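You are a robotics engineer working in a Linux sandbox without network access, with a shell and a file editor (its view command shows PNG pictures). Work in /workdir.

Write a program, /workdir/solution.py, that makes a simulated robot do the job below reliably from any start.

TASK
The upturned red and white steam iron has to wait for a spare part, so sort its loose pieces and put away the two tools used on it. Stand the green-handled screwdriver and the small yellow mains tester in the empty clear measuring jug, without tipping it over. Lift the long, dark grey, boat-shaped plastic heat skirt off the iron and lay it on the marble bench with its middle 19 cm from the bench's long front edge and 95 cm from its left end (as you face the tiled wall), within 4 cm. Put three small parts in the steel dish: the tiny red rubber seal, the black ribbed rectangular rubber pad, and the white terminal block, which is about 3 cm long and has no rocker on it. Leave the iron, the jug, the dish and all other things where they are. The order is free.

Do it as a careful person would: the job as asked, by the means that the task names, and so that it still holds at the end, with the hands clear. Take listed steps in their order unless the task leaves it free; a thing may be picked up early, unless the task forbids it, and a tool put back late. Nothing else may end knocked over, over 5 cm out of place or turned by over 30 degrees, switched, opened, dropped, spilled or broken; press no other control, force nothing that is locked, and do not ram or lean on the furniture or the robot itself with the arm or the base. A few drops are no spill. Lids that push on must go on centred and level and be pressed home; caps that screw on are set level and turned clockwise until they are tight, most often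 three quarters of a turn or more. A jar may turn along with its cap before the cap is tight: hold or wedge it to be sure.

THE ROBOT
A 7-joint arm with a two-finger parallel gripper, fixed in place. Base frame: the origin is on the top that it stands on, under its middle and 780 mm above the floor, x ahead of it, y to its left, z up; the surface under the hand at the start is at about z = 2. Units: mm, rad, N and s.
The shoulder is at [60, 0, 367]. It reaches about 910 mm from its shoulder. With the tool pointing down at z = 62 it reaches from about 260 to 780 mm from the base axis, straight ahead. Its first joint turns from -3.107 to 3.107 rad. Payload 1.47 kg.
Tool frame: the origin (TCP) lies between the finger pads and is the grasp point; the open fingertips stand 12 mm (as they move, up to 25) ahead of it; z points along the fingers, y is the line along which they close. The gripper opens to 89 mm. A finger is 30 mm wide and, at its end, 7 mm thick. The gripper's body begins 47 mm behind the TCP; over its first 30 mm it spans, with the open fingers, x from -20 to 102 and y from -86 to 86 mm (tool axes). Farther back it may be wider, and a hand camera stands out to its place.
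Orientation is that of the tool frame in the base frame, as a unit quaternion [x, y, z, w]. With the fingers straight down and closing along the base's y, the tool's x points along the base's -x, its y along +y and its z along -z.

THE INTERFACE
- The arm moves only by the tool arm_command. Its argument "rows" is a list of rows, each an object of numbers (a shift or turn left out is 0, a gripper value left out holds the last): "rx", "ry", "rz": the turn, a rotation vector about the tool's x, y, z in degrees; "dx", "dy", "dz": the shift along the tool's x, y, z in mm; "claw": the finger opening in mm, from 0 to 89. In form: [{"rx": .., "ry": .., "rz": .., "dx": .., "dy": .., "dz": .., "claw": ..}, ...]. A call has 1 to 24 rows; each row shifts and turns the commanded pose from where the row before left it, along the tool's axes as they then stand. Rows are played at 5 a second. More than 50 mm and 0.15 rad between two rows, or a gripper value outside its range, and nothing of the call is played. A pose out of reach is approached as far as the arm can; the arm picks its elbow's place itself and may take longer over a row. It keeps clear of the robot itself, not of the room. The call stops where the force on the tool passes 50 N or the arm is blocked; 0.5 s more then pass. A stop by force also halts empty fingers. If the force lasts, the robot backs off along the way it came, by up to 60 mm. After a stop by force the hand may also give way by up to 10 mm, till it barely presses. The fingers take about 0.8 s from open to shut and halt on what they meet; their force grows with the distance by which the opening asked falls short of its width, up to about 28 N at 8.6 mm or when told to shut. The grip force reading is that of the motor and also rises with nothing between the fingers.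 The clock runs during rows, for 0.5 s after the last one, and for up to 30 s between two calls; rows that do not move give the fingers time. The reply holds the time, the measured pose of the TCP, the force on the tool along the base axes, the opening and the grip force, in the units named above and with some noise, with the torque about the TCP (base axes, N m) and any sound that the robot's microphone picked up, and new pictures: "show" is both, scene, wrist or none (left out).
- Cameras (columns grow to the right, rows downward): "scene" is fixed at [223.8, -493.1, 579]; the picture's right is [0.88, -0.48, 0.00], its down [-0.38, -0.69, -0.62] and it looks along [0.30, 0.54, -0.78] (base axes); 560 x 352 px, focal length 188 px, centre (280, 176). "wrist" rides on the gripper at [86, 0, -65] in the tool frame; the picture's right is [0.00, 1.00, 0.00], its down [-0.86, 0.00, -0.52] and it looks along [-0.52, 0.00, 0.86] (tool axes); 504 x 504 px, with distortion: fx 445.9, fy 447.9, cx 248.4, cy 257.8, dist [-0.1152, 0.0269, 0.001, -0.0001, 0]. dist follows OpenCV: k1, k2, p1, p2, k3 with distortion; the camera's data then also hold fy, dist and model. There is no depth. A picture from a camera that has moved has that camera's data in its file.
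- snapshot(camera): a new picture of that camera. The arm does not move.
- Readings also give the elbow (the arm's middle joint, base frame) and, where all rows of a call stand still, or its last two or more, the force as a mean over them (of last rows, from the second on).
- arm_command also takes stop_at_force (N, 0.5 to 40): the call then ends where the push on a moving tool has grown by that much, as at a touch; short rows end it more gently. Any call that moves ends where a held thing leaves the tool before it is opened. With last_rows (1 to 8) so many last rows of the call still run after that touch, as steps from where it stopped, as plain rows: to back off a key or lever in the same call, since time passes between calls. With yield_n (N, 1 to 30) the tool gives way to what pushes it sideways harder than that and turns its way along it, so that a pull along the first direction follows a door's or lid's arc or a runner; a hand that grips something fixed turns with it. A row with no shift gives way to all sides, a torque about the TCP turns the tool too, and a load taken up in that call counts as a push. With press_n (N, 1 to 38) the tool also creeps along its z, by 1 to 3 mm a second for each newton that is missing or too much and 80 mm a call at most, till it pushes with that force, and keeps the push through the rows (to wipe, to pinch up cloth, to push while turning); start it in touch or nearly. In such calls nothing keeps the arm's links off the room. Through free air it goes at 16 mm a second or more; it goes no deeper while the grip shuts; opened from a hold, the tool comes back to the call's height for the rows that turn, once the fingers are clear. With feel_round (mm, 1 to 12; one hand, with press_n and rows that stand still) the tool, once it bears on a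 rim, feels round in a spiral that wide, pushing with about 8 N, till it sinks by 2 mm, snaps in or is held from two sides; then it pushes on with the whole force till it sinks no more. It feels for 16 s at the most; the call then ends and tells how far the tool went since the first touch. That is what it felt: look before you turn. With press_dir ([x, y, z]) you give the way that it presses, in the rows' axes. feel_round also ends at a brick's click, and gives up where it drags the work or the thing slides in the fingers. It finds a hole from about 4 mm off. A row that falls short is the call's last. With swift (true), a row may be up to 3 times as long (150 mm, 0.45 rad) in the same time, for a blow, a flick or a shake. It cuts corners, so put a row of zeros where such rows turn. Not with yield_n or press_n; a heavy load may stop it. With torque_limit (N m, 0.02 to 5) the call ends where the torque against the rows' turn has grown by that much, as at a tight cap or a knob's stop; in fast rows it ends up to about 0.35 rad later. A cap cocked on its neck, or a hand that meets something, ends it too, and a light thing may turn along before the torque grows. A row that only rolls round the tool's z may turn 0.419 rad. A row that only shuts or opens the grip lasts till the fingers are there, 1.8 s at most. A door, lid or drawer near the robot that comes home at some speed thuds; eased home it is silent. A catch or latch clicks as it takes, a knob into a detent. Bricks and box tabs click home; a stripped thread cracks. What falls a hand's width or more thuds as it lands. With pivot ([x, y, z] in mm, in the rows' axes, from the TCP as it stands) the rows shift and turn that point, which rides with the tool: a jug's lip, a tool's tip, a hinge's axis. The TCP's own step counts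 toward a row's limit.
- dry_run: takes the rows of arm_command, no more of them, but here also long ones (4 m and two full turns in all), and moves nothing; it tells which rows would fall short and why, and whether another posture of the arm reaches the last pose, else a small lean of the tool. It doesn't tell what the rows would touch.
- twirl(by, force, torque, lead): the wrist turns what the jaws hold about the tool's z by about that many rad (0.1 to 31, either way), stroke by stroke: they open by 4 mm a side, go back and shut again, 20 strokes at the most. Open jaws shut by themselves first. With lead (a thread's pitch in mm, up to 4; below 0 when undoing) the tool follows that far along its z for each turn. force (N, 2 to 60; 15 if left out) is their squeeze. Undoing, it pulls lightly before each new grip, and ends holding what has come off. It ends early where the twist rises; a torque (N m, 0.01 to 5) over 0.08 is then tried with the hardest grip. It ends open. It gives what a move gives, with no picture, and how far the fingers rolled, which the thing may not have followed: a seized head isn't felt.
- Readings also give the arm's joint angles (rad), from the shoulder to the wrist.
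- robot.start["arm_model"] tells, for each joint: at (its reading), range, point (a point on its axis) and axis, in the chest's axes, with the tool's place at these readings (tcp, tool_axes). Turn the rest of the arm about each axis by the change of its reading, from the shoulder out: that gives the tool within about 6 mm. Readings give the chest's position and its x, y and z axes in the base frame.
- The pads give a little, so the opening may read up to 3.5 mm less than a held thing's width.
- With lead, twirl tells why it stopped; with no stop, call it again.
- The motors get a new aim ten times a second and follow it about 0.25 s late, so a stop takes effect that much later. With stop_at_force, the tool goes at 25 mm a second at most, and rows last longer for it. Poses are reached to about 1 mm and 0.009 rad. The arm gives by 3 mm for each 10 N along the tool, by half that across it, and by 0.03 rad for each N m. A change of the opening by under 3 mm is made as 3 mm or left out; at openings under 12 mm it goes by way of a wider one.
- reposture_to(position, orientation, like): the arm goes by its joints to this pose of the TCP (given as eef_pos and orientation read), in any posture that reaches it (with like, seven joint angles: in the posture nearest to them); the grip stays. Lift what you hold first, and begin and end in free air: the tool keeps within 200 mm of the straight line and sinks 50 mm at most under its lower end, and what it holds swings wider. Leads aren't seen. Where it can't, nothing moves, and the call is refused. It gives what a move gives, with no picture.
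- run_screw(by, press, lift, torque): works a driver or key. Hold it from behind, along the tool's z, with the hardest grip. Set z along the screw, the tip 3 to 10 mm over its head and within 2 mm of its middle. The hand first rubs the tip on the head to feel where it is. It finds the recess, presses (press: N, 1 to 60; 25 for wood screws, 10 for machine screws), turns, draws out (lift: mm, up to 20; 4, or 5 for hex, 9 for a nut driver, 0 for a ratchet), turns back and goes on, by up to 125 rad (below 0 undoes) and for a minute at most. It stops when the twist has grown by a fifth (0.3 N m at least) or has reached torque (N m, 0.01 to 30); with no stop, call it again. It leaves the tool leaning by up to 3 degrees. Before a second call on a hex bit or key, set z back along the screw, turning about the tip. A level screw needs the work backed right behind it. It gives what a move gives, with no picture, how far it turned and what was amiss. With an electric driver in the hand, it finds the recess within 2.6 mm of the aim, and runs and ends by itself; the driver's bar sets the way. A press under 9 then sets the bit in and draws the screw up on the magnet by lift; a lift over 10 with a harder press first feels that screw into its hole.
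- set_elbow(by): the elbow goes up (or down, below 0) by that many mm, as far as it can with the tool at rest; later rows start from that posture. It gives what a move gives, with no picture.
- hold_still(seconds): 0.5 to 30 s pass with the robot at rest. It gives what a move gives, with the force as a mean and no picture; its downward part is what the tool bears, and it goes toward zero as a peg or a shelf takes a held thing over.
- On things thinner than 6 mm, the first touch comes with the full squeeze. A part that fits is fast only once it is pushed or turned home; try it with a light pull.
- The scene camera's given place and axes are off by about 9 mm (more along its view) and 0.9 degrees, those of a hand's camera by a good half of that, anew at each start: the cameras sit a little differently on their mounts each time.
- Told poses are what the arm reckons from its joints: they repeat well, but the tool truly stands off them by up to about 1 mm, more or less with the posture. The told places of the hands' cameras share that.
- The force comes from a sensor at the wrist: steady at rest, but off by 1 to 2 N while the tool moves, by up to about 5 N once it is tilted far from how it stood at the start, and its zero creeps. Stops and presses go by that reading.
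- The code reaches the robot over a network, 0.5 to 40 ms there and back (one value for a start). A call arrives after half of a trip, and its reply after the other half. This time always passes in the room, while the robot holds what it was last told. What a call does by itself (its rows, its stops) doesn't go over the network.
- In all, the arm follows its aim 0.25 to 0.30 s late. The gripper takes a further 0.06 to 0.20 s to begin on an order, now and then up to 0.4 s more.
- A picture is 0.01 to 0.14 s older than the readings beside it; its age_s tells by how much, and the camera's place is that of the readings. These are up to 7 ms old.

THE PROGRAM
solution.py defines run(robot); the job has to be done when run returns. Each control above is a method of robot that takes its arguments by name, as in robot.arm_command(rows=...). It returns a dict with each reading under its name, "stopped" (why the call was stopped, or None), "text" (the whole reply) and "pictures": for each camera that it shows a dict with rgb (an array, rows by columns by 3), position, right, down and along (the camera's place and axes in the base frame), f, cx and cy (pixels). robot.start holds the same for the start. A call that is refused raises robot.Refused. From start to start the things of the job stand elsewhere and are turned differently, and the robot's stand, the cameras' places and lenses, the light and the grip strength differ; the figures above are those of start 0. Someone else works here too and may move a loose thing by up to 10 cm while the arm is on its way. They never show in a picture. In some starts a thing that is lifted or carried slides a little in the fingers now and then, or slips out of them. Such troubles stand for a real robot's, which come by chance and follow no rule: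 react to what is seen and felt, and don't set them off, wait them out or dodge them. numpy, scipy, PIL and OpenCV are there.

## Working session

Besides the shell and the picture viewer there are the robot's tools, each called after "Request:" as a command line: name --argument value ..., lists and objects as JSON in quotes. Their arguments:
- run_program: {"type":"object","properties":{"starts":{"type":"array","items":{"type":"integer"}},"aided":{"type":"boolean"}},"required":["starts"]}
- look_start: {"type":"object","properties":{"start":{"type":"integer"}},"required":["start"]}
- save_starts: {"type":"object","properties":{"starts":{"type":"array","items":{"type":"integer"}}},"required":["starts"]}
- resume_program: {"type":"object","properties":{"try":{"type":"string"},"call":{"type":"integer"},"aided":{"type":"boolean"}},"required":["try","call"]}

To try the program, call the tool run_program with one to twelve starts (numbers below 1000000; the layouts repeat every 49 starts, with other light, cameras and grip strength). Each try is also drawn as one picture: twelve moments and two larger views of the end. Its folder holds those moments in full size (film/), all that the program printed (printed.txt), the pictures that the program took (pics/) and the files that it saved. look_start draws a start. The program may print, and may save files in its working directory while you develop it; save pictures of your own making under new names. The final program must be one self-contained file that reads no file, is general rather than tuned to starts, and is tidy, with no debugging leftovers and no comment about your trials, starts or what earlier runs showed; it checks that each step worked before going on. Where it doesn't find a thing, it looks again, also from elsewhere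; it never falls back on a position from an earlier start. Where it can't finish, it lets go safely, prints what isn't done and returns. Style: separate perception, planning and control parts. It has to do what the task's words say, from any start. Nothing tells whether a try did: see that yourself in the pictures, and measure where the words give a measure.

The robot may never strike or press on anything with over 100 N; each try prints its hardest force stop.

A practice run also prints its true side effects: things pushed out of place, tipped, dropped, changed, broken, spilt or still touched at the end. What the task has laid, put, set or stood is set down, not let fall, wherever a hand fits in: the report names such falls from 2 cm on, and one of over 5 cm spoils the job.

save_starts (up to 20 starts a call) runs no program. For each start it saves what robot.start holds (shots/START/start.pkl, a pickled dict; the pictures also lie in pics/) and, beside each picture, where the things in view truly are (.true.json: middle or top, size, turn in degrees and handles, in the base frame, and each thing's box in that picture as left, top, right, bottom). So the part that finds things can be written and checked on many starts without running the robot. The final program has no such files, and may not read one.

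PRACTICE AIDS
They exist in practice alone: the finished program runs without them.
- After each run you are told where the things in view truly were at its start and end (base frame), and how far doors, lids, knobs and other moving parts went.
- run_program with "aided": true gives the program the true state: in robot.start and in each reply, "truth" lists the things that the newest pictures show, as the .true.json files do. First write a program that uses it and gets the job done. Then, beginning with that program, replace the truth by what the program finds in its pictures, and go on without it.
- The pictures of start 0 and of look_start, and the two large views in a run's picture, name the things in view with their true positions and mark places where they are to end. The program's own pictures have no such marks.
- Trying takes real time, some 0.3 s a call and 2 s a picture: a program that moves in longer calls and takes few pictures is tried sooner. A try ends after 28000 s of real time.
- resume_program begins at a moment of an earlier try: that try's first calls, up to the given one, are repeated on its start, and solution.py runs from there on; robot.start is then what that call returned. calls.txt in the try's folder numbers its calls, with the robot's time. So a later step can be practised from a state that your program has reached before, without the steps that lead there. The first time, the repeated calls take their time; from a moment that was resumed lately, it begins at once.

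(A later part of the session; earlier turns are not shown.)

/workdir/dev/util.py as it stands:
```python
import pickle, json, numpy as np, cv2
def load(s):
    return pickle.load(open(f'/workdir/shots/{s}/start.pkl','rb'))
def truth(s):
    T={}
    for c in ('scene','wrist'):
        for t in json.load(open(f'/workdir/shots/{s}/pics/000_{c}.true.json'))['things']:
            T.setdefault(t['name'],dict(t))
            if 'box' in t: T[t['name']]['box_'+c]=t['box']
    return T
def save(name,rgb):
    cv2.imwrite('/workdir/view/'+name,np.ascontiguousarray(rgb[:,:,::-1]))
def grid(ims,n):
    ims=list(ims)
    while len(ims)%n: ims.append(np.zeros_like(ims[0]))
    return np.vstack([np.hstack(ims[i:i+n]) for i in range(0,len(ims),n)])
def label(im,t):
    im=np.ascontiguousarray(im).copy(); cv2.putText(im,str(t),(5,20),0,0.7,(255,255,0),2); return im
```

View /workdir/view/scenes0.png

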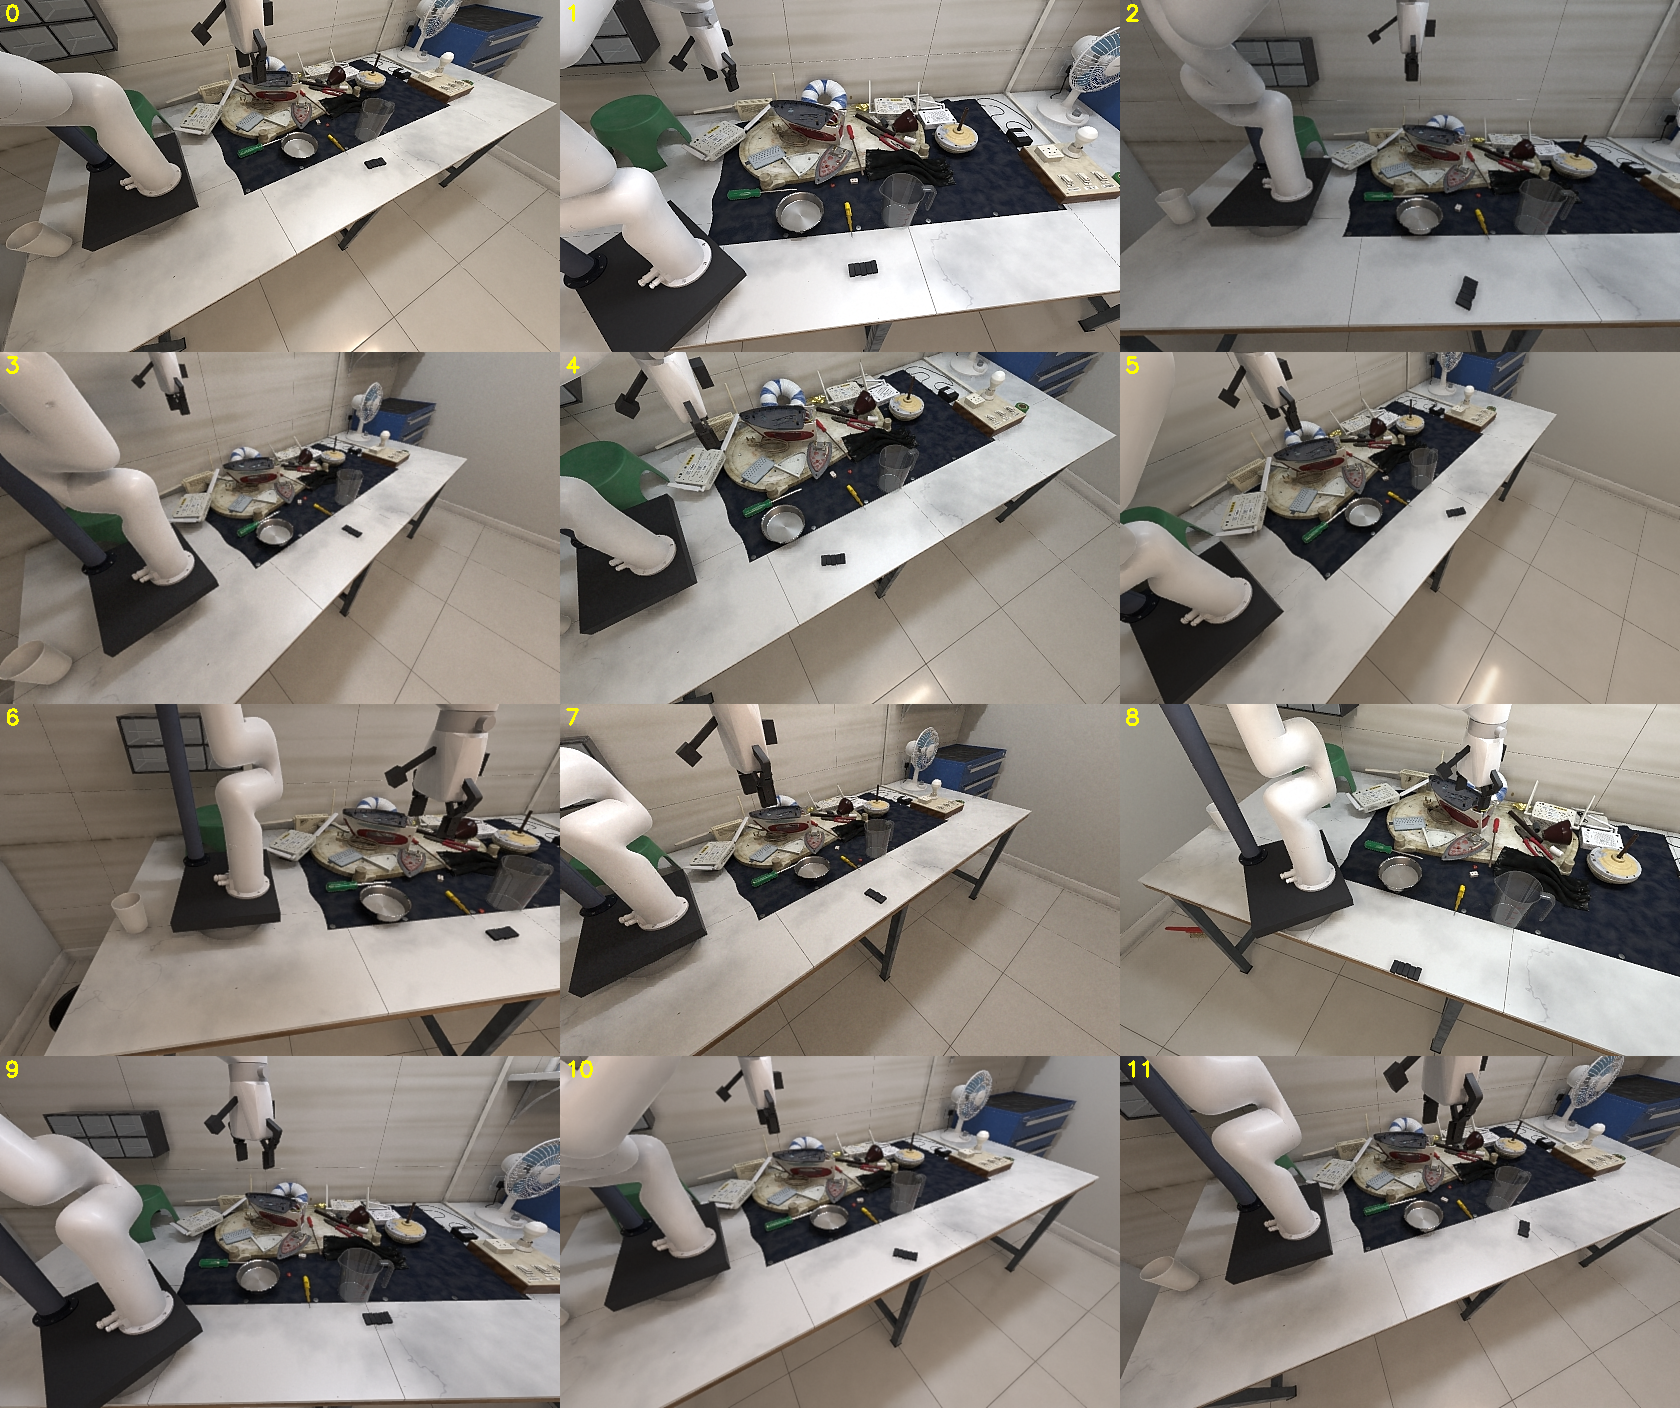

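View /workdir/view/wrists0.png

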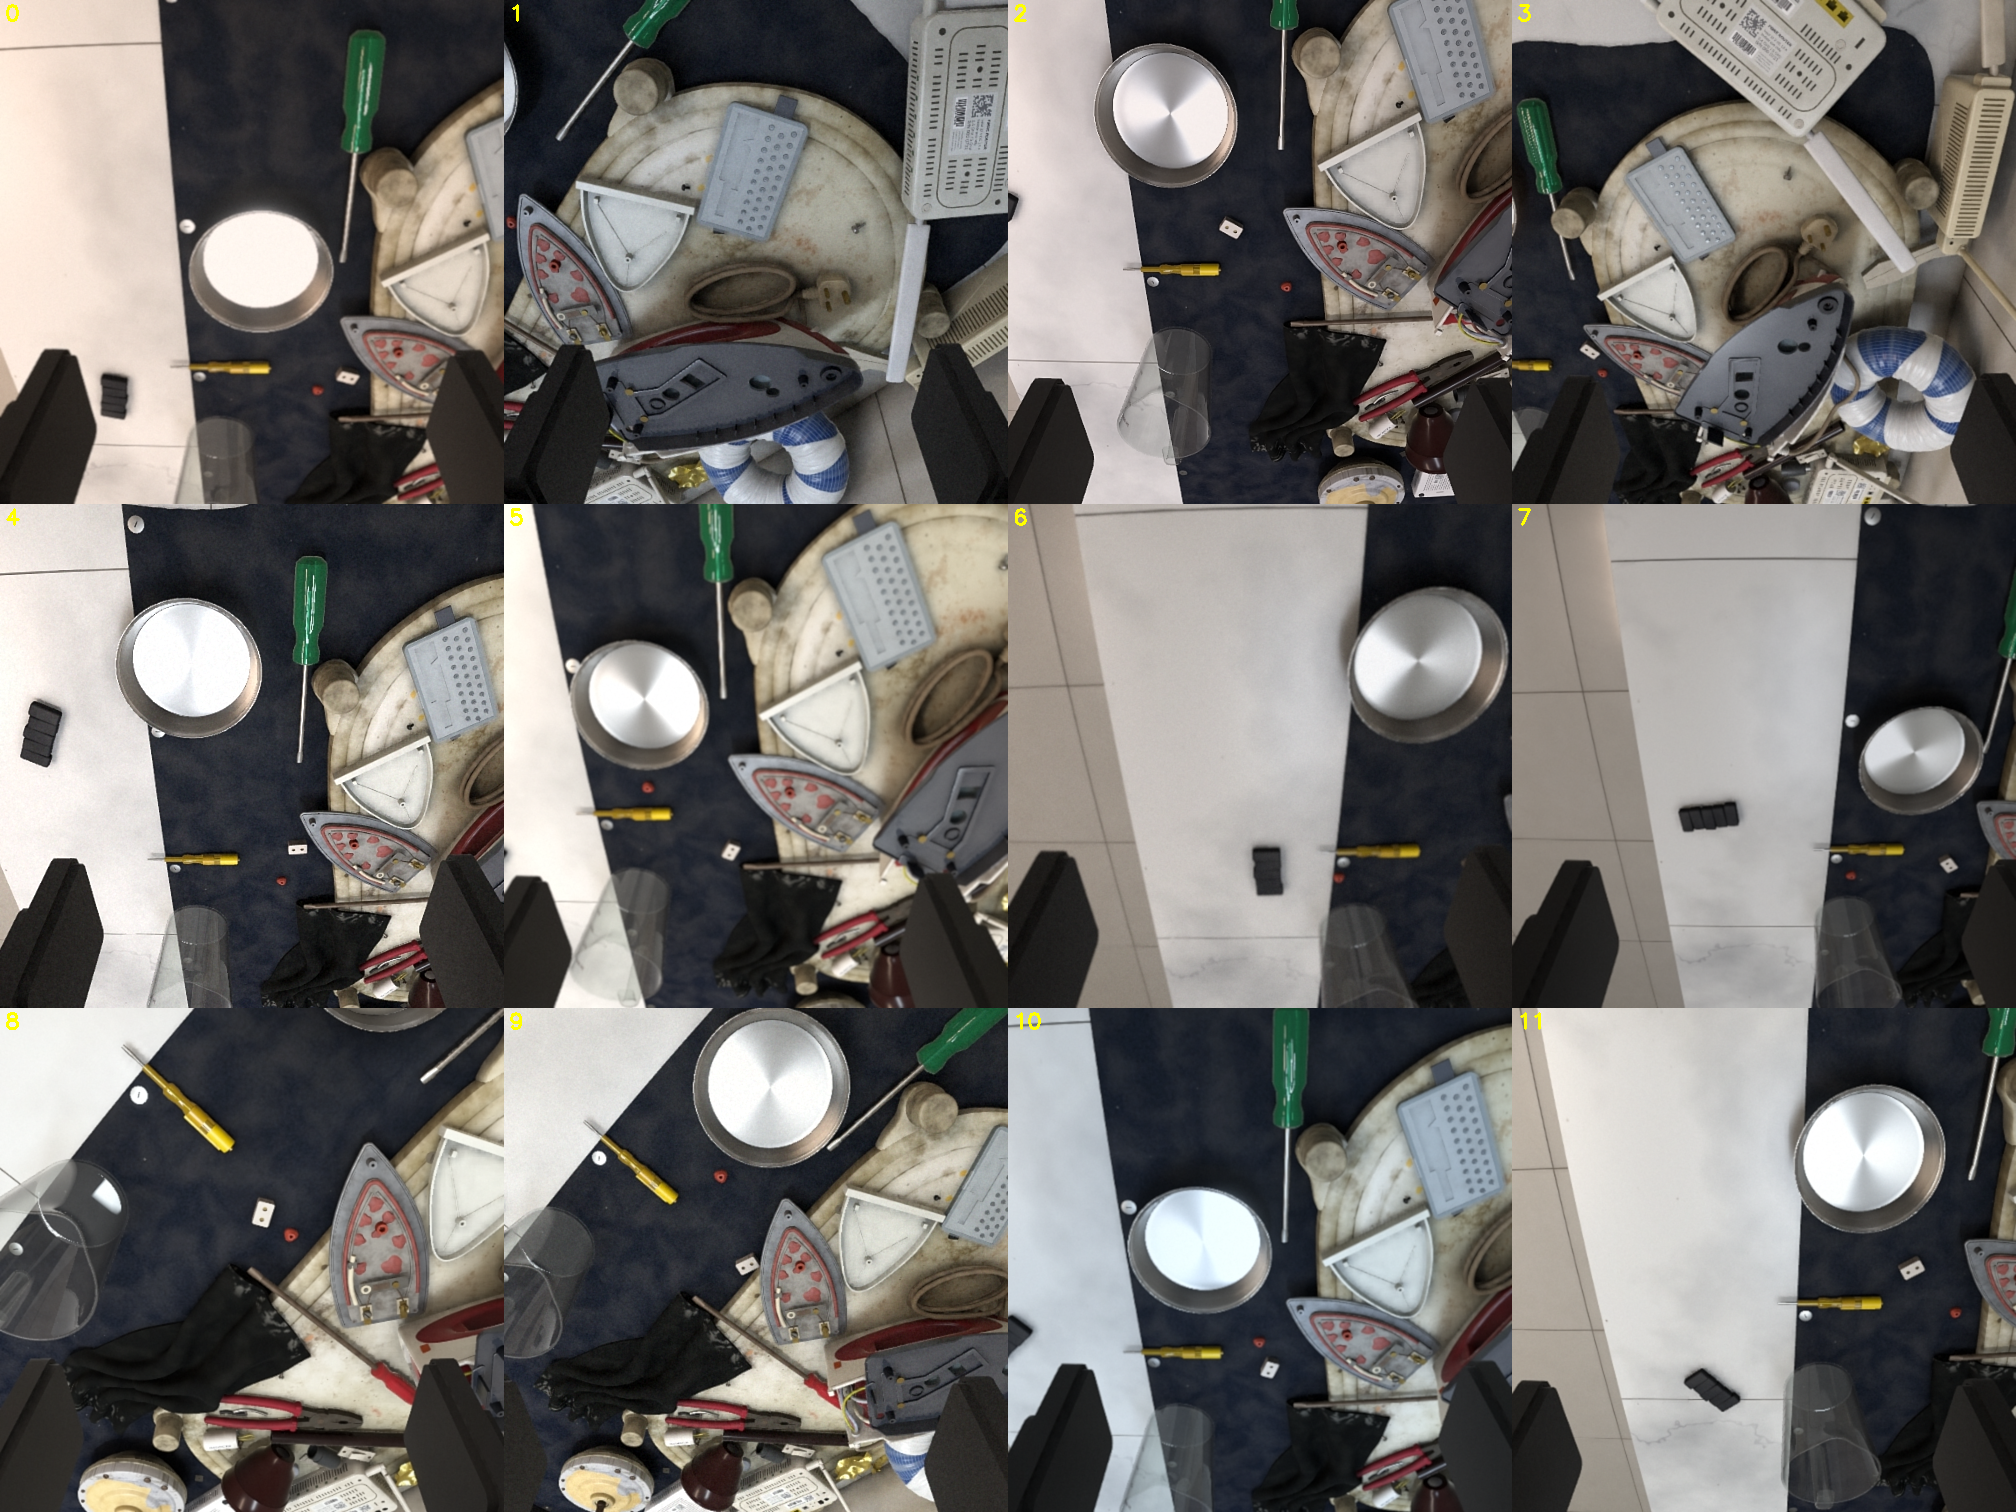

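```bash
cd /workdir/dev; cat >> util.py <<'E'
def bench_frame(T):
    b=T['bench front strip']; a=np.radians(b['yaw']); R=np.array([[np.cos(a),-np.sin(a)],[np.sin(a),np.cos(a)]])
    return np.array(b['top'][:2]),R,b['yaw']
E
python3 -c "
from util import *
names=set()
for s in range(40):
    names|=set(truth(s))
print(names)
for n in ['green screwdriver','yellow mains tester','measuring jug','iron heat skirt','steel parts dish','red steam seal','terminal block','black ribbed rubber pad','screwdriver bit case']:
    print(n)
    out=[]
    for s in range(40):
        T=truth(s);o,R,y=bench_frame(T)
        if n not in T: out.append(f'{s}:--');continue
        t=T[n];p=R.T@(np.array(t['centre'][:2])-o)
        out.append(f\"{s}:({p[0]:.0f},{p[1]:.0f},{t['centre'][2]:.0f},{(t['yaw']-y+180)%360-180:.0f},{t['tilt']})\")
    print(' '.join(out))
    print(set(tuple(truth(s)[n]['size']) for s in range(40) if n in truth(s)))
"
```

```text
{'steel terminal screw', "skirt's live contact", 'bit case lid', 'round modem antenna', 'red steam seal', 'iron plug', 'green screwdriver', 'iron heel cover', 'black cord clamp', 'size one star driver bit', 'large fibre router front antenna', 'iron heat skirt', 'terminal block', 'large fibre router back antenna', 'screwdriver bit case', 'black ribbed rubber pad', 'steel parts dish', 'yellow mains tester', 'measuring jug', 'iron soleplate', 'flat modem antenna', 'small screw', 'skirt screw', "skirt's neutral contact", 'bench front strip', 'steam iron housing', 'brass terminal screw', 'large fibre router'}
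green screwdriver
0:(-257,313,17,90,90) 1:(-257,313,17,90,90) 2:(-257,313,17,90,90) 3:(-257,313,17,90,90) 4:(-257,313,17,90,90) 5:(-257,313,17,90,90) 6:(-257,313,17,90,90) 7:(-257,313,17,90,90) 8:(-257,313,17,90,90) 9:(-257,313,17,90,90) 10:(-257,313,17,90,90) 11:(-257,313,17,90,90) 12:(-257,313,17,90,90) 13:(-257,313,17,90,90) 14:(-257,313,17,90,90) 15:(-257,313,17,90,90) 16:(-257,313,17,90,90) 17:(-256,313,17,90,90) 18:(-257,313,17,90,90) 19:(-257,313,17,90,90) 20:(-257,313,17,90,90) 21:(-257,313,17,90,90) 22:(-257,313,17,90,90) 23:(-257,313,17,90,90) 24:(-257,313,17,90,90) 25:(-257,313,17,90,90) 26:(-257,313,17,90,90) 27:(-257,313,17,90,90) 28:(-256,313,17,90,90) 29:(-257,313,17,90,90) 30:(-257,313,17,90,90) 31:(-257,313,17,90,90) 32:(-257,313,17,90,90) 33:(-257,313,17,90,90) 34:(-257,313,17,90,90) 35:(-257,313,17,90,90) 36:(-257,313,17,90,90) 37:(-257,313,17,90,90) 38:(-256,313,17,90,90) 39:(-257,313,17,90,90)
{(29.0, 29.0, 231.0)}
yellow mains tester
0:(25,172,9,0,90) 1:(25,173,9,0,90) 2:(25,172,9,0,90) 3:(25,172,9,0,90) 4:(25,172,9,0,90) 5:(25,172,9,0,90) 6:(25,172,9,0,90) 7:(25,172,9,0,90) 8:(25,173,9,0,90) 9:(25,173,9,0,90) 10:(25,172,9,0,90) 11:(25,172,9,0,90) 12:(25,172,9,0,90) 13:(25,172,9,0,90) 14:(25,172,9,0,90) 15:(25,172,9,0,90) 16:(25,172,9,0,90) 17:(25,173,9,0,90) 18:(25,172,9,0,90) 19:(25,173,9,0,90) 20:(25,172,9,0,90) 21:(25,172,9,0,90) 22:(25,173,9,0,90) 23:(25,172,9,0,90) 24:(25,172,9,0,90) 25:(25,172,9,0,90) 26:(25,172,9,0,90) 27:(25,173,9,0,90) 28:(25,173,9,0,90) 29:(25,172,9,0,90) 30:(25,172,9,0,90) 31:(25,173,9,0,90) 32:(25,173,9,0,90) 33:(25,172,9,0,90) 34:(25,172,9,0,90) 35:(25,172,9,0,90) 36:(25,172,9,0,90) 37:(25,172,9,0,90) 38:(25,173,9,0,90) 39:(25,172,9,0,90)
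{(13.0, 13.0, 132.0)}
measuring jug
0:(193,168,75,0,0) 1:(194,168,75,0,0) 2:(193,168,75,0,0) 3:(193,168,75,0,0) 4:(193,168,75,0,0) 5:(193,168,75,0,0) 6:(193,168,75,0,0) 7:(193,168,75,0,0) 8:(194,168,75,0,0) 9:(194,168,75,0,0) 10:(193,168,75,0,0) 11:(193,168,75,0,0) 12:(193,168,75,0,0) 13:(193,168,75,0,0) 14:(193,168,75,0,0) 15:(193,168,75,0,0) 16:(193,168,75,0,0) 17:(194,168,75,0,0) 18:(193,168,75,0,0) 19:(194,168,75,0,0) 20:(193,168,75,0,0) 21:(193,168,75,0,0) 22:(194,168,75,0,0) 23:(193,168,75,0,0) 24:(193,168,75,0,0) 25:(193,168,75,0,0) 26:(193,168,75,0,0) 27:(194,168,75,0,0) 28:(194,168,75,0,0) 29:(193,168,75,0,0) 30:(193,168,75,0,0) 31:(194,168,75,0,0) 32:(194,168,75,0,0) 33:(193,168,75,0,0) 34:(193,168,75,0,0) 35:(193,168,75,0,0) 36:(193,168,75,0,0) 37:(193,168,75,0,0) 38:(194,168,75,0,0) 39:(193,168,75,0,0)
{(173.0, 120.0, 145.0)}
iron heat skirt
0:(-116,575,161,147,0) 1:(-115,575,161,147,0) 2:(-116,575,161,147,0) 3:(-116,575,161,147,0) 4:(-116,575,161,147,0) 5:(-116,575,161,147,0) 6:(-116,575,161,147,0) 7:(-116,575,161,147,0) 8:(-115,575,161,147,0) 9:(-115,575,161,147,0) 10:(-116,575,161,147,0) 11:(-116,575,161,147,0) 12:(-116,575,161,147,0) 13:(-116,575,161,147,0) 14:(-116,575,161,147,0) 15:(-116,575,161,147,0) 16:(-116,575,161,147,0) 17:(-115,575,161,147,0) 18:(-116,575,161,147,0) 19:(-115,575,161,147,0) 20:(-116,575,161,147,0) 21:(-116,575,161,147,0) 22:(-115,575,161,147,0) 23:(-116,575,161,147,0) 24:(-116,575,161,147,0) 25:(-116,575,161,147,0) 26:(-116,575,161,147,0) 27:(-115,575,161,147,0) 28:(-115,575,161,147,0) 29:(-116,575,161,147,0) 30:(-116,575,161,147,0) 31:(-115,575,161,147,0) 32:(-115,575,161,147,0) 33:(-116,575,161,147,0) 34:(-116,575,161,147,0) 35:(-116,575,161,147,0) 36:(-116,575,161,147,0) 37:(-116,575,161,147,0) 38:(-115,575,161,147,0) 39:(-116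,575,161,147,0)
{(254.0, 128.0, 26.0)}
steel parts dish
0:(-140,223,23,0,0) 1:(-128,202,23,-179,0) 2:(-181,191,23,81,0) 3:(-265,204,23,-85,0) 4:(-265,190,23,-92,0) 5:(-140,223,23,0,0) 6:(-227,191,23,-2,0) 7:(-140,223,23,0,0) 8:(-187,196,23,96,0) 9:(-140,223,23,0,0) 10:(-140,223,23,0,0) 11:(-165,193,23,-9,0) 12:(-140,223,23,0,0) 13:(-140,223,23,0,0) 14:(-140,223,23,0,0) 15:(-120,196,23,92,0) 16:(-152,192,23,-83,0) 17:(-139,223,23,0,0) 18:(-140,223,23,0,0) 19:(-140,223,23,0,0) 20:(-140,223,23,0,0) 21:(-140,223,23,0,0) 22:(-153,190,23,-91,0) 23:(-140,223,23,0,0) 24:(-140,223,23,0,0) 25:(-140,223,23,0,0) 26:(-140,223,23,0,0) 27:(-140,223,23,0,0) 28:(-223,202,23,92,0) 29:(-140,223,23,0,0) 30:(-194,202,23,-180,0) 31:(-117,197,23,3,0) 32:(-140,223,23,0,0) 33:(-140,223,23,0,0) 34:(-174,193,23,-179,0) 35:(-140,223,23,0,0) 36:(-140,223,23,0,0) 37:(-140,223,23,0,0) 38:(-267,206,23,3,0) 39:(-140,223,23,0,0)
{(150.0, 146.0, 42.0)}
red steam seal
0:(71,305,6,160,0) 1:(-15,325,6,-54,0) 2:(55,327,6,-26,0) 3:(41,316,6,-169,0) 4:(73,301,6,83,0) 5:(-15,210,6,-118,0) 6:(73,138,6,-177,0) 7:(80,168,6,-134,0) 8:(48,346,6,-153,0) 9:(-33,255,6,120,0) 10:(10,286,6,-56,0) 11:(44,340,6,-177,0) 12:(5,326,6,-111,0) 13:(78,146,6,-144,0) 14:(67,354,6,27,0) 15:(49,363,6,-36,0) 16:(29,284,6,-52,0) 17:(-42,313,6,-123,0) 18:(61,251,6,173,0) 19:(98,326,6,-82,0) 20:(94,284,6,179,0) 21:(-109,319,6,127,0) 22:(-6,320,6,-140,0) 23:(67,293,6,50,0) 24:(64,234,6,66,0) 25:(83,172,6,60,0) 26:(-27,326,6,-95,0) 27:(-112,343,6,51,0) 28:(151,250,6,-159,0) 29:(77,191,6,0,0) 30:(-120,299,6,-10,0) 31:-- 32:(-90,340,6,152,0) 33:(29,293,6,-154,0) 34:(-105,324,6,14,0) 35:(71,277,6,-50,0) 36:(-35,311,6,16,0) 37:(-1,258,6,92,0) 38:(-8,317,6,172,0) 39:(67,277,6,-81,0)
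{(14.0, 14.0, 7.0)}
terminal block
0:(41,342,8,70,0) 1:(64,333,8,178,0) 2:(-37,254,8,59,0) 3:(-9,308,8,44,0) 4:(4,320,8,94,0) 5:(90,314,8,-26,0) 6:(55,319,8,-121,0) 7:(56,313,8,40,0) 8:(50,308,8,29,0) 9:(26,357,8,165,0) 10:(53,300,8,160,0) 11:(-25,268,8,123,0) 12:(-105,328,8,-169,0) 13:(26,313,8,-180,0) 14:(62,265,8,69,0) 15:(69,305,8,-61,0) 16:(-11,286,8,67,0) 17:(37,357,8,51,0) 18:(-26,288,8,80,0) 19:(-2,323,8,153,0) 20:(44,324,8,-108,0) 21:-- 22:(71,254,8,54,0) 23:(-25,293,8,60,0) 24:(-21,208,8,158,0) 25:(16,347,8,114,0) 26:(15,304,8,-70,0) 27:(-6,280,8,-115,0) 28:(6,329,8,-44,0) 29:(-18,308,8,167,0) 30:(-48,250,8,-21,0) 31:(41,335,8,-16,0) 32:(60,288,8,-16,0) 33:(79,285,8,-17,0) 34:(-59,261,8,-151,0) 35:(62,317,8,61,0) 36:(84,309,8,151,0) 37:(66,357,8,-66,0) 38:(-113,273,8,88,0) 39:(5,280,8,1,0)
{(26.0, 17.0, 11.0)}
black ribbed rubber pad
0:(89,20,6,-11,0) 1:(41,8,6,-178,0) 2:(-81,-59,6,-120,0) 3:(0,7,6,92,0) 4:(-176,-2,6,155,0) 5:(121,-55,6,143,0) 6:(61,43,6,-177,0) 7:(-32,-41,6,-81,0) 8:(-57,-111,6,1,0) 9:(221,69,6,-177,0) 10:(9,-53,6,132,0) 11:(181,14,6,-138,0) 12:(-132,63,6,129,0) 13:(10,34,6,-14,0) 14:(-153,-31,6,76,0) 15:(-116,-38,6,-172,0) 16:(4,42,6,-113,0) 17:(244,52,6,51,0) 18:(-68,44,6,158,0) 19:(236,11,6,4,0) 20:(30,4,6,56,0) 21:(142,21,6,-43,0) 22:(207,-4,6,-178,0) 23:(170,-58,6,96,0) 24:(131,-21,6,93,0) 25:(-82,-8,6,77,0) 26:(179,-8,6,6,0) 27:(182,-57,6,-121,0) 28:(217,69,6,5,0) 29:(46,-81,6,-125,0) 30:(128,-21,6,139,0) 31:(258,32,6,-91,0) 32:(-132,-62,6,-143,0) 33:(-179,-93,6,71,0) 34:(38,-6,6,-43,0) 35:(-140,109,7,-166,2) 36:(-103,55,6,-73,0) 37:(14,-8,6,-161,0) 38:(223,26,6,156,0) 39:(-2,-65,6,77,0)
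{(80.0, 36.0, 12.0)}
screwdriver bit case
0:(-258,469,30,27,0) 1:(-258,469,30,27,0) 2:-- 3:-- 4:(-258,469,30,27,0) 5:(-258,469,30,27,0) 6:-- 7:-- 8:-- 9:-- 10:(-258,469,30,27,0) 11:-- 12:-- 13:-- 14:-- 15:(-258,469,30,27,0) 16:-- 17:(-258,469,30,27,0) 18:-- 19:(-258,469,30,27,0) 20:(-258,469,30,27,0) 21:-- 22:-- 23:-- 24:-- 25:-- 26:(-258,469,30,27,0) 27:(-258,469,30,27,0) 28:-- 29:(-258,469,30,27,0) 30:(-258,469,30,27,0) 31:-- 32:(-258,469,30,27,0) 33:(-258,469,30,27,0) 34:(-258,469,30,27,0) 35:-- 36:-- 37:-- 38:-- 39:(-258,469,30,27,0)
{(146.0, 76.0, 8.0)}
```

Request:
save_starts --starts '[40,41,42,43,44,45,46,47,48,49,50,51,52,53,54,55,56,57,58,59]'

```text
shots/40: start.pkl, pics/000_scene.true.json, pics/000_wrist.true.json
shots/41: start.pkl, pics/000_scene.true.json, pics/000_wrist.true.json
shots/42: start.pkl, pics/000_scene.true.json, pics/000_wrist.true.json
shots/43: start.pkl, pics/000_scene.true.json, pics/000_wrist.true.json
shots/44: start.pkl, pics/000_scene.true.json, pics/000_wrist.true.json
shots/45: start.pkl, pics/000_scene.true.json, pics/000_wrist.true.json
shots/46: start.pkl, pics/000_scene.true.json, pics/000_wrist.true.json
shots/47: start.pkl, pics/000_scene.true.json, pics/000_wrist.true.json
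shots/48: start.pkl, pics/000_scene.true.json, pics/000_wrist.true.json
shots/49: start.pkl, pics/000_scene.true.json, pics/000_wrist.true.json
shots/50: start.pkl, pics/000_scene.true.json, pics/000_wrist.true.json
shots/51: start.pkl, pics/000_scene.true.json, pics/000_wrist.true.json
shots/52: start.pkl, pics/000_scene.true.json, pics/000_wrist.true.json
shots/53: start.pkl, pics/000_scene.true.json, pics/000_wrist.true.json
shots/54: start.pkl, pics/000_scene.true.json, pics/000_wrist.true.json
shots/55: start.pkl, pics/000_scene.true.json, pics/000_wrist.true.json
shots/56: start.pkl, pics/000_scene.true.json, pics/000_wrist.true.json
shots/57: start.pkl, pics/000_scene.true.json, pics/000_wrist.true.json
shots/58: start.pkl, pics/000_scene.true.json, pics/000_wrist.true.json
shots/59: start.pkl, pics/000_scene.true.json, pics/000_wrist.true.json
```

```bash
cd /workdir/dev; python3 -c "
from util import *
import collections
al={}
st=collections.defaultdict(list)
for s in range(60):
    T=truth(s);o,R,y=bench_frame(T)
    st[(tuple(o),y)].append(s)
    for n,t in T.items():
        if 'centre' in t:
            p=R.T@(np.array(t['centre'][:2])-o)
            al.setdefault(n,(s,p.round(),t['centre'][2],t['size'],t['yaw']-y,t['tilt'],t['foot_top_z']))
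for n in al: print(n,al[n])
for k,v in st.items():
    print(k,v)
    T=truth(v[0]);o,R,y=bench_frame(T)
    print('   robot in bench',R.T@(-o),[ (n,T[n]['centre']) for n in ('measuring jug','iron heat skirt','green screwdriver','yellow mains tester')])
for n in ['steel parts dish','red steam seal','terminal block','black ribbed rubber pad']:
    print(n)
    out=[]
    for s in range(40,53):
        T=truth(s);o,R,y=bench_frame(T)
        if n not in T: out.append(f'{s}:--');continue
        t=T[n];p=R.T@(np.array(t['centre'][:2])-o)
        out.append(f\"{s}:({p[0]:.0f},{p[1]:.0f},{t['centre'][2]:.0f},{(t['yaw']-y+180)%360-180:.0f},{t['tilt']})\")
    print(' '.join(out))
for s in (0,49,1,50):
    d=load(s);print(d['eef_pos'],{k:v for k,v in d['pictures']['wrist'].items() if k!='rgb'},d['pictures']['scene']['position'],d['pictures']['scene']['f'])
ss=[16,17,27,28,30,31,38,36,19]
save('a.png',grid([label(load(s)['pictures']['scene']['rgb'],s) for s in ss],3))
"
```

```text
Traceback (most recent call last):
  File "<string>", line 12, in <module>
    al.setdefault(n,(s,p.round(),t['centre'][2],t['size'],t['yaw']-y,t['tilt'],t['foot_top_z']))
                                                ~^^^^^^^^
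KeyError: 'size'
```

View /workdir/view/a.png

```text
The path /workdir/view/a.png does not exist. Please provide a valid path.
```

```bash
cd /workdir/dev; python3 -c "
from util import *
import collections
al={}
st=collections.defaultdict(list)
for s in range(60):
    T=truth(s);o,R,y=bench_frame(T)
    st[(tuple(o.tolist()),y)].append(s)
    for n,t in T.items():
        if 'size' in t and 'centre' in t:
            p=R.T@(np.array(t['centre'][:2])-o)
            al.setdefault(n,(s,p.round().tolist(),t['centre'][2],t['size'],t['yaw']-y,t['tilt'],t['foot_top_z']))
for n in al: print(n,al[n])
for k,v in st.items():
    print(k,v)
    T=truth(v[0]);o,R,y=bench_frame(T)
    print('   robot in bench',R.T@(-o),[ (n,T[n]['centre']) for n in ('measuring jug','iron heat skirt','green screwdriver','yellow mains tester')])
for n in ['steel parts dish','red steam seal','terminal block','black ribbed rubber pad']:
    print(n)
    out=[]
    for s in range(40,53):
        T=truth(s);o,R,y=bench_frame(T)
        if n not in T: out.append(f'{s}:--');continue
        t=T[n];p=R.T@(np.array(t['centre'][:2])-o)
        out.append(f\"{s}:({p[0]:.0f},{p[1]:.0f},{t['centre'][2]:.0f},{(t['yaw']-y+180)%360-180:.0f},{t['tilt']})\")
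    print(' '.join(out))
for s in (0,49,1,50):
    d=load(s);print(d['eef_pos'],{k:v for k,v in d['pictures']['wrist'].items() if k!='rgb'},d['pictures']['scene']['position'],d['pictures']['scene']['f'])
ss=[16,17,27,28,30,31,38,36,19]
save('a.png',grid([label(load(s)['pictures']['scene']['rgb'],s) for s in ss],3))
"
```

```text
green screwdriver (0, [-257.0, 313.0], 17.0, [29.0, 29.0, 231.0], 90.0, 90, [2.0, 31.0])
measuring jug (0, [193.0, 168.0], 75.0, [173.0, 120.0, 145.0], 0.0, 0, [2.0, 147.0])
yellow mains tester (0, [25.0, 172.0], 9.0, [13.0, 13.0, 132.0], 0.0, 90, [2.0, 15.0])
iron heat skirt (0, [-116.0, 575.0], 161.0, [254.0, 128.0, 26.0], 147.0, 0, [148.0, 174.0])
red steam seal (0, [71.0, 305.0], 6.0, [14.0, 14.0, 7.0], 160.0, 0, [2.0, 9.0])
steel parts dish (0, [-140.0, 223.0], 23.0, [150.0, 146.0, 42.0], 0.0, 0, [2.0, 44.0])
black ribbed rubber pad (0, [89.0, 20.0], 6.0, [80.0, 36.0, 12.0], -11.0, 0, [0.0, 12.0])
terminal block (0, [41.0, 342.0], 8.0, [26.0, 17.0, 11.0], 70.0, 0, [2.0, 13.0])
small screw (0, [-196.0, 437.0], 29.0, [7.0, 7.0, 8.0], -150.0, 72, [24.0, 33.0])
screwdriver bit case (0, [-258.0, 469.0], 30.0, [146.0, 76.0, 8.0], 27.0, 0, [26.0, 34.0])
iron heel cover (0, [-107.0, 435.0], 34.0, [15.0, 120.0, 126.0], -22.0, 90, [26.0, 41.0])
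black cord clamp (1, [-183.0, 493.0], 29.0, [7.0, 12.0, 5.0], 41.0, 0, [26.0, 31.0])
large fibre router (3, [-446.0, 578.0], 51.0, [178.0, 140.0, 36.0], 50.0, 1, [31.0, 72.0])
skirt screw (3, [-291.0, 595.0], 30.0, [10.0, 9.0, 16.0], -105.0, 75, [23.0, 36.0])
iron soleplate (8, [-16.0, 406.0], 35.0, [207.0, 106.0, 18.0], -123.0, 180, [26.0, 44.0])
steam iron housing (8, [-83.0, 594.0], 87.0, [286.0, 134.0, 122.0], 156.0, 0, [26.0, 148.0])
iron plug (21, [-215.0, 629.0], 46.0, [39.0, 54.0, 38.0], -124.0, 178, [26.0, 66.0])
size one star driver bit (27, [-299.0, 453.0], 33.0, [5.0, 4.0, 10.0], 27.0, 0, [28.0, 38.0])
size two star driver bit (42, [-289.0, 459.0], 33.0, [5.0, 4.0, 10.0], 27.0, 0, [28.0, 38.0])
size three star driver bit (42, [-279.0, 464.0], 33.0, [5.0, 4.0, 10.0], 27.0, 0, [28.0, 38.0])
size one slotted driver bit (44, [-309.0, 473.0], 33.0, [5.0, 4.0, 10.0], 27.0, 0, [28.0, 38.0])
size three slotted driver bit (46, [-289.0, 483.0], 33.0, [5.0, 4.0, 10.0], 27.0, 0, [28.0, 38.0])
size four slotted driver bit (54, [-279.0, 489.0], 33.0, [5.0, 4.0, 10.0], 27.0, 0, [28.0, 38.0])
((700.0, -243.0), 0.0) [0, 3, 4, 5, 6, 7, 12, 13, 14, 15, 18, 20, 21, 24, 25, 34, 35, 37, 44, 47, 48, 49, 52, 53, 54, 55, 56]
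   robot in bench [-700.  243.] [('measuring jug', [893.0, -75.0, 75.0]), ('iron heat skirt', [584.0, 332.0, 161.0]), ('green screwdriver', [443.0, 70.0, 17.0]), ('yellow mains tester', [725.0, -71.0, 9.0])]
((323.0, -313.0), -45.0) [1, 8, 9, 17, 19, 22, 27, 28, 31, 32, 38, 40, 45, 50, 57, 58]
   robot in bench [-449.71991283   -7.07106781] [('measuring jug', [579.0, -331.0, 75.0]), ('iron heat skirt', [648.0, 175.0, 161.0]), ('green screwdriver', [363.0, 90.0, 17.0]), ('yellow mains tester', [463.0, -209.0, 9.0])]
((650.0, -243.0), 0.0) [2, 10, 11, 23, 26, 29, 33, 39, 41, 42, 43, 46, 51, 59]
   robot in bench [-650.  243.] [('measuring jug', [843.0, -75.0, 75.0]), ('iron heat skirt', [534.0, 332.0, 161.0]), ('green screwdriver', [393.0, 70.0, 17.0]), ('yellow mains tester', [675.0, -71.0, 9.0])]
((450.0, 7.0), 0.0) [16, 30, 36]
   robot in bench [-450.   -7.] [('measuring jug', [643.0, 175.0, 75.0]), ('iron heat skirt', [334.0, 582.0, 161.0]), ('green screwdriver', [193.0, 320.0, 17.0]), ('yellow mains tester', [475.0, 179.0, 9.0])]
steel parts dish
40:(-140,223,23,0,0) 41:(-140,223,23,0,0) 42:(-140,223,23,0,0) 43:(-140,223,23,0,0) 44:(-220,204,23,85,0) 45:(-247,204,23,85,0) 46:(-354,194,23,-169,0) 47:(-179,193,23,96,0) 48:(-211,188,23,178,0) 49:(-140,223,23,0,0) 50:(-128,202,23,-179,0) 51:(-181,191,23,81,0) 52:(-265,204,23,-85,0)
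red steam seal
40:(62,228,6,151,0) 41:(-21,320,6,113,0) 42:(120,250,6,-112,0) 43:(15,341,6,-95,0) 44:(-9,270,6,41,0) 45:(77,288,6,-122,0) 46:(-73,296,6,-32,0) 47:(20,319,6,113,0) 48:(-108,324,6,73,0) 49:(71,305,6,160,0) 50:(-15,325,6,-54,0) 51:(55,327,6,-26,0) 52:(41,316,6,-169,0)
terminal block
40:(11,323,8,-87,0) 41:(65,334,8,-44,0) 42:(49,343,8,46,0) 43:-- 44:(75,310,8,124,0) 45:(-5,296,8,-165,0) 46:(76,179,8,176,0) 47:(-56,286,8,-92,0) 48:(55,310,8,-165,0) 49:(41,342,8,70,0) 50:(64,333,8,178,0) 51:(-37,254,8,59,0) 52:(-9,308,8,44,0)
black ribbed rubber pad
40:(243,-24,6,-118,0) 41:(-100,84,6,-161,0) 42:(-111,21,6,-95,0) 43:(-117,64,6,73,0) 44:(-151,64,6,94,0) 45:(132,-76,6,164,0) 46:(-89,-59,6,-161,0) 47:(-108,-45,6,4,0) 48:(92,18,6,-111,0) 49:(89,20,6,-11,0) 50:(41,8,6,-178,0) 51:(-81,-59,6,-120,0) 52:(0,7,6,92,0)
[390.6, -27.7, 367.7] {'position': array([305.6, -28.7, 432. ]), 'right': array([-1.e-04,  1.e+00,  1.e-04]), 'down': array([ 0.8566, -0.    ,  0.516 ]), 'along': array([ 5.160e-01,  1.000e-04, -8.566e-01]), 'f': 445.9, 'cx': 248.4, 'cy': 257.8, 'fy': 447.9, 'dist': array([-1.152e-01,  2.690e-02,  1.000e-03, -1.000e-04,  0.000e+00]), 'model': 'radial', 'age_s': 0.019} [ 223.8 -493.1  579. ] 188.2
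[404.3, 32.9, 410.4] {'position': array([318.4,  32.1, 474.5]), 'right': array([0.0031, 1.    , 0.0013]), 'down': array([ 0.8568, -0.0034,  0.5157]), 'along': array([ 5.157e-01, -5.000e-04, -8.568e-01]), 'f': 445.9, 'cx': 248.4, 'cy': 257.8, 'fy': 447.9, 'dist': array([-1.152e-01,  2.690e-02,  1.000e-03, -1.000e-04,  0.000e+00]), 'model': 'radial', 'age_s': 0.03} [ 221.2 -492.5  738.7] 252.1
[414.4, 206.1, 368.9] {'position': array([329.6, 206.4, 433. ]), 'right': array([-0.0036,  1.    ,  0.001 ]), 'down': array([0.8553, 0.0027, 0.518 ]), 'along': array([ 0.518 ,  0.0027, -0.8553]), 'f': 445.9, 'cx': 248.4, 'cy': 257.8, 'fy': 447.9, 'dist': array([-1.152e-01,  2.690e-02,  1.000e-03, -1.000e-04,  0.000e+00]), 'model': 'radial', 'age_s': 0.032} [  56.6 -494.7  739.5] 272.0
[364.9, -284.3, 437.6] {'position': array([ 278.9, -283.3,  502. ]), 'right': array([-1.6e-03,  1.0e+00, -3.0e-04]), 'down': array([0.8558, 0.0016, 0.5172]), 'along': array([ 5.172e-01,  6.000e-04, -8.558e-01]), 'f': 445.9, 'cx': 248.4, 'cy': 257.8, 'fy': 447.9, 'dist': array([-1.152e-01,  2.690e-02,  1.000e-03, -1.000e-04,  0.000e+00]), 'model': 'radial', 'age_s': 0.038} [ 51.7 639.4 582.1] 229.8
```

View /workdir/view/a.png

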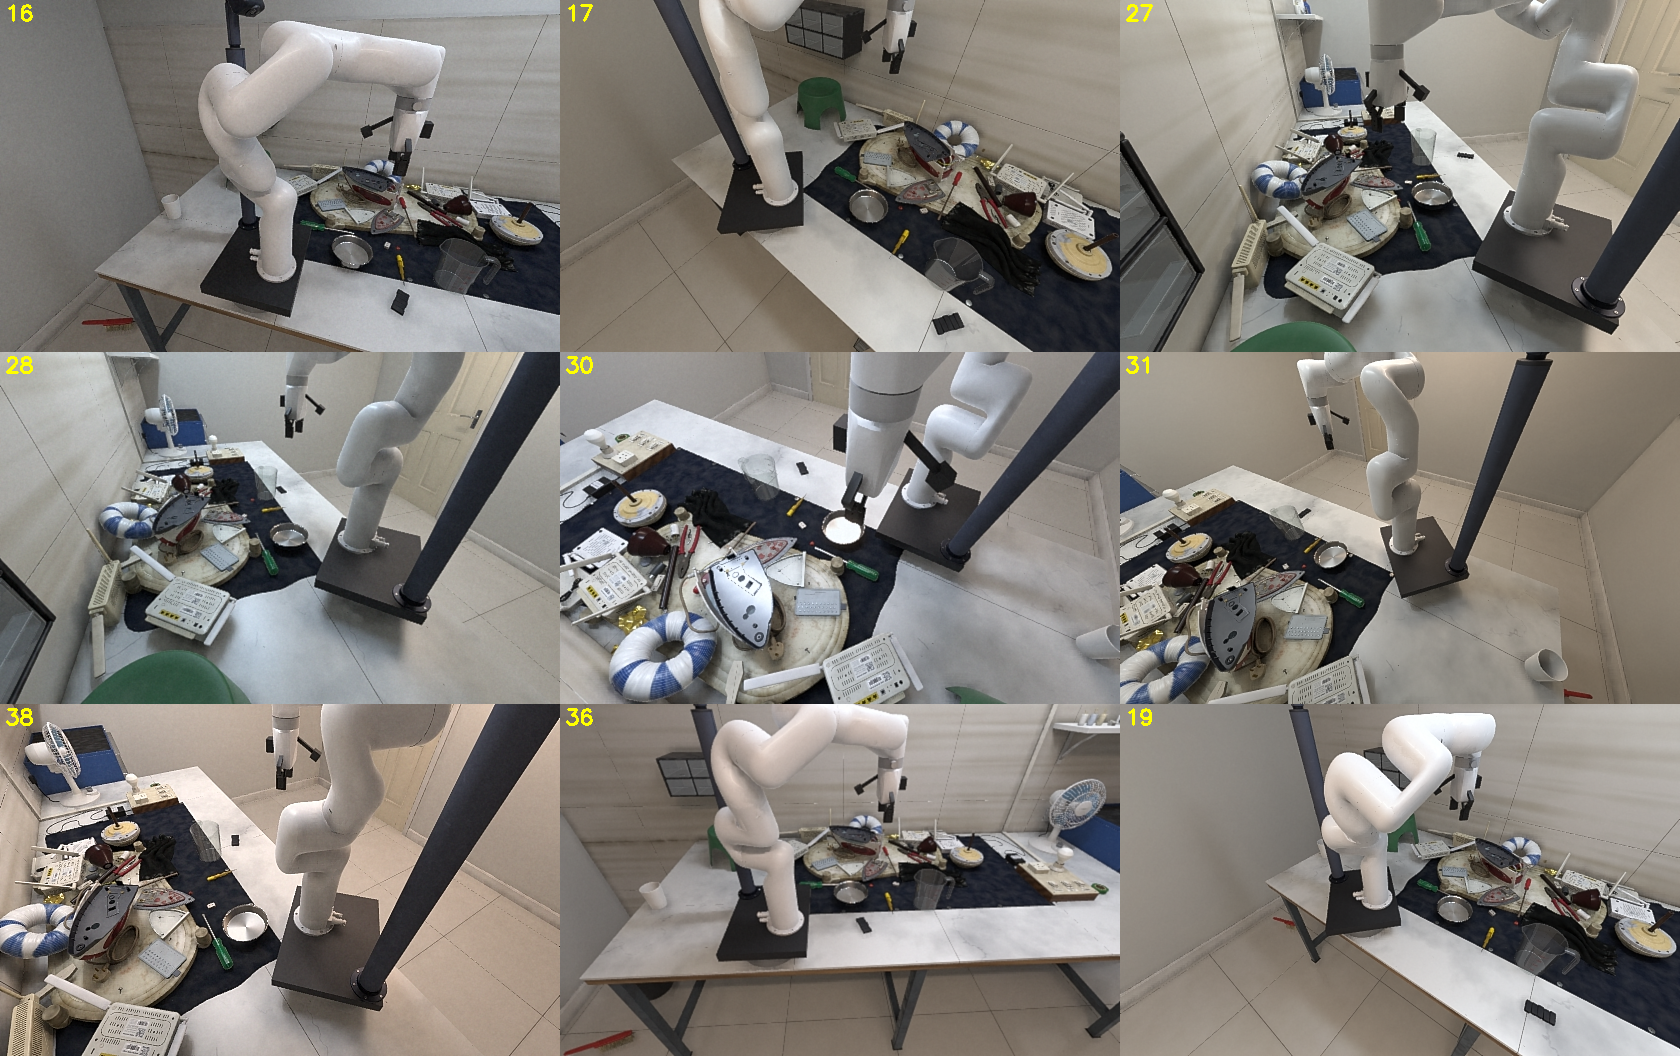

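```bash
cd /workdir/dev; cat > explib.py <<'E'
import numpy as np, cv2, pickle, time
from scipy.spatial.transform import Rotation as Rot
UP=np.array([0,0,1.])
def unit(v):
    v=np.asarray(v,float); return v/np.linalg.norm(v)
def rot(v):
    return cv2.Rodrigues(np.asarray(v,float))[0]
def rotvec(R):
    return Rot.from_matrix(R).as_rotvec()
class Kin:
    def __init__(s,start):
        m=start['arm_model']; o=np.array(start['chest position']); A=np.array(start['chest axes']).T
        s.at=np.array(m['at']); s.lo,s.hi=np.array(m['range']).T
        s.pt=np.array(m['point'])@A.T+o; s.ax=np.array([unit(a) for a in m['axis']])@A.T
        s.tcp=A@np.array(m['tcp'])+o; s.R=A@np.array(m['tool_axes']).T
    def fk(s,q):
        R=np.eye(3);t=np.zeros(3);P=[];A=[]
        for i in range(7):
            P.append(R@s.pt[i]+t);A.append(R@s.ax[i])
            Q=rot(s.ax[i]*(q[i]-s.at[i])); t=t+R@(s.pt[i]-Q@s.pt[i]); R=R@Q
        return R@s.tcp+t,R@s.R,np.array(P),np.array(A)
    def ik(s,p,R,q,it=60):
        q=np.array(q,float)
        for k in range(it):
            x,Q,P,A=s.fk(q); e=np.r_[p-x,200*rotvec(R@Q.T)]
            if np.linalg.norm(e)<0.3: return q
            J=np.vstack([np.cross(A,x-P).T,200*A.T])
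            dq=J.T@np.linalg.solve(J@J.T+100*np.eye(6),e)
            q=np.clip(q+dq*min(1,0.4/np.abs(dq).max()),s.lo+.08,s.hi-.08)
        return None
    def solve(s,p,R):
        az=np.arctan2(p[1],p[0]-60);best=None
        for j5 in (0,):
          for j7 in (0,2,-2):
            q=s.ik(p,R,[az,0.1,0,1.5,j5,1.0,j7])
            if q is not None:
                c=abs(q[2])+0.3*abs(q[4])+0.1*abs(q[6])
                if best is None or c<best[0]: best=(c,q)
        return None if best is None else best[1]
CAMP=np.array([86,0,-65.]);CAMR=np.array([[0,1,0],[-0.8566,0,-0.516],[-0.516,0,0.8566]]).T
def view(eye,target,down):
    a=unit(np.array(target,float)-eye);d=np.array(down,float);d=unit(d-a*(d@a));C=np.c_[np.cross(d,a),d,a]
    R=Rot.from_matrix(C@CAMR.T).as_matrix();return np.array(eye,float)-R@CAMP,R
class Arm:
    def __init__(s,robot):
        s.r=robot;s.last=robot.start;s.log=[]
        s.kin=Kin(robot.start) if 'arm_model' in robot.start else None
    @property
    def p(s): return np.array(s.last['eef_pos'])
    @property
    def R(s): return Rot.from_quat(s.last['orientation']).as_matrix()
    def rows(s,p,R,step=40,turn=.13):
        p0,R0=s.p,s.R;w=rotvec(R0.T@R);n=int(max(1,np.ceil(np.linalg.norm(p-p0)/step),np.ceil(np.linalg.norm(w)/turn)))
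        out=[]
        for i in range(n):
            d=(R0@rot(w*i/n)).T@(p-p0)/n
            out.append(dict(zip(('dx','dy','dz','rx','ry','rz'),map(float,np.r_[d,np.degrees(w/n)]))))
        return out
    def move(s,p,R=None,step=40,turn=.13,**kw):
        R=s.R if R is None else R;p=np.array(p,float)
        rows=s.rows(p,R,step,turn)
        for i in range(0,len(rows),24):
            s.last=s.r.arm_command(rows=rows[i:i+24],**kw)
            if s.last['stopped']: break
        print('move',p.round(1),'->',s.p,np.degrees(np.linalg.norm(rotvec(R.T@s.R))).round(2),s.last['stopped'],s.last['force'],s.last['t'],s.last['joint angles'])
    def jump(s,p,R):
        q=s.kin.solve(p,R)
        if q is None: print('no ik',p);return False
        try: s.last=s.r.reposture_to(position=list(map(float,p)),orientation=Rot.from_matrix(R).as_quat().tolist(),like=q.tolist())
        except s.r.Refused as e: print('refused',e);return False
        print('jump',p.round(1),'->',s.p,np.degrees(np.linalg.norm(rotvec(R.T@s.R))).round(2),s.last['stopped'],s.last['t'],q.round(2),s.last['joint angles'])
        return True
    def claw(s,w):
        s.last=s.r.arm_command(rows=[{'claw':w}]);print('claw',w,s.last['grip_width'],s.last['grip_force'],s.last['t'])
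    def snap(s,c='wrist'):
        r=s.r.snapshot(camera=c);s.log.append(r);return r
    def dump(s): pickle.dump(s.log,open('log.pkl','wb'))
E
cat > e1.py <<'E'
def run(robot):
    a=Arm(robot);T={t['name']:t for t in robot.start['truth']} if isinstance(robot.start['truth'],list) else robot.start['truth']
    print(type(robot.start['truth']))
    sk=np.array([648,175,161.]);jug=np.array([569,-321,100.])
    for eye,t in [(sk+[0,0,290],sk),(sk+[-160,0,200],sk),(sk+[0,-220,130],sk),(sk+[120,0,230],sk)]:
        if a.jump(*view(eye,t,[-1,0,-.3])): r=a.snap()
    print(r['text'],list(r))
    for eye,t in [(jug+[0,0,330],jug),(jug+[-150,100,220],jug),(np.array([463,-209,230.]),[463,-209,0]),(np.array([363,90,330.]),[363,90,0])]:
        if a.jump(*view(eye,t,[-1,0,-.3])): a.snap()
    for yaw in (0,np.pi/2):
        R=rot([0,0,yaw])@np.diag([1.,-1,-1])
        if a.jump(np.array([330,-330,330.]),R):
            a.snap('scene');a.claw(13);a.snap('scene');a.snap();a.claw(89)
    print(a.last['text'])
    a.dump()
E
cat explib.py e1.py > ../solution.py
```

```text
(no output)
```

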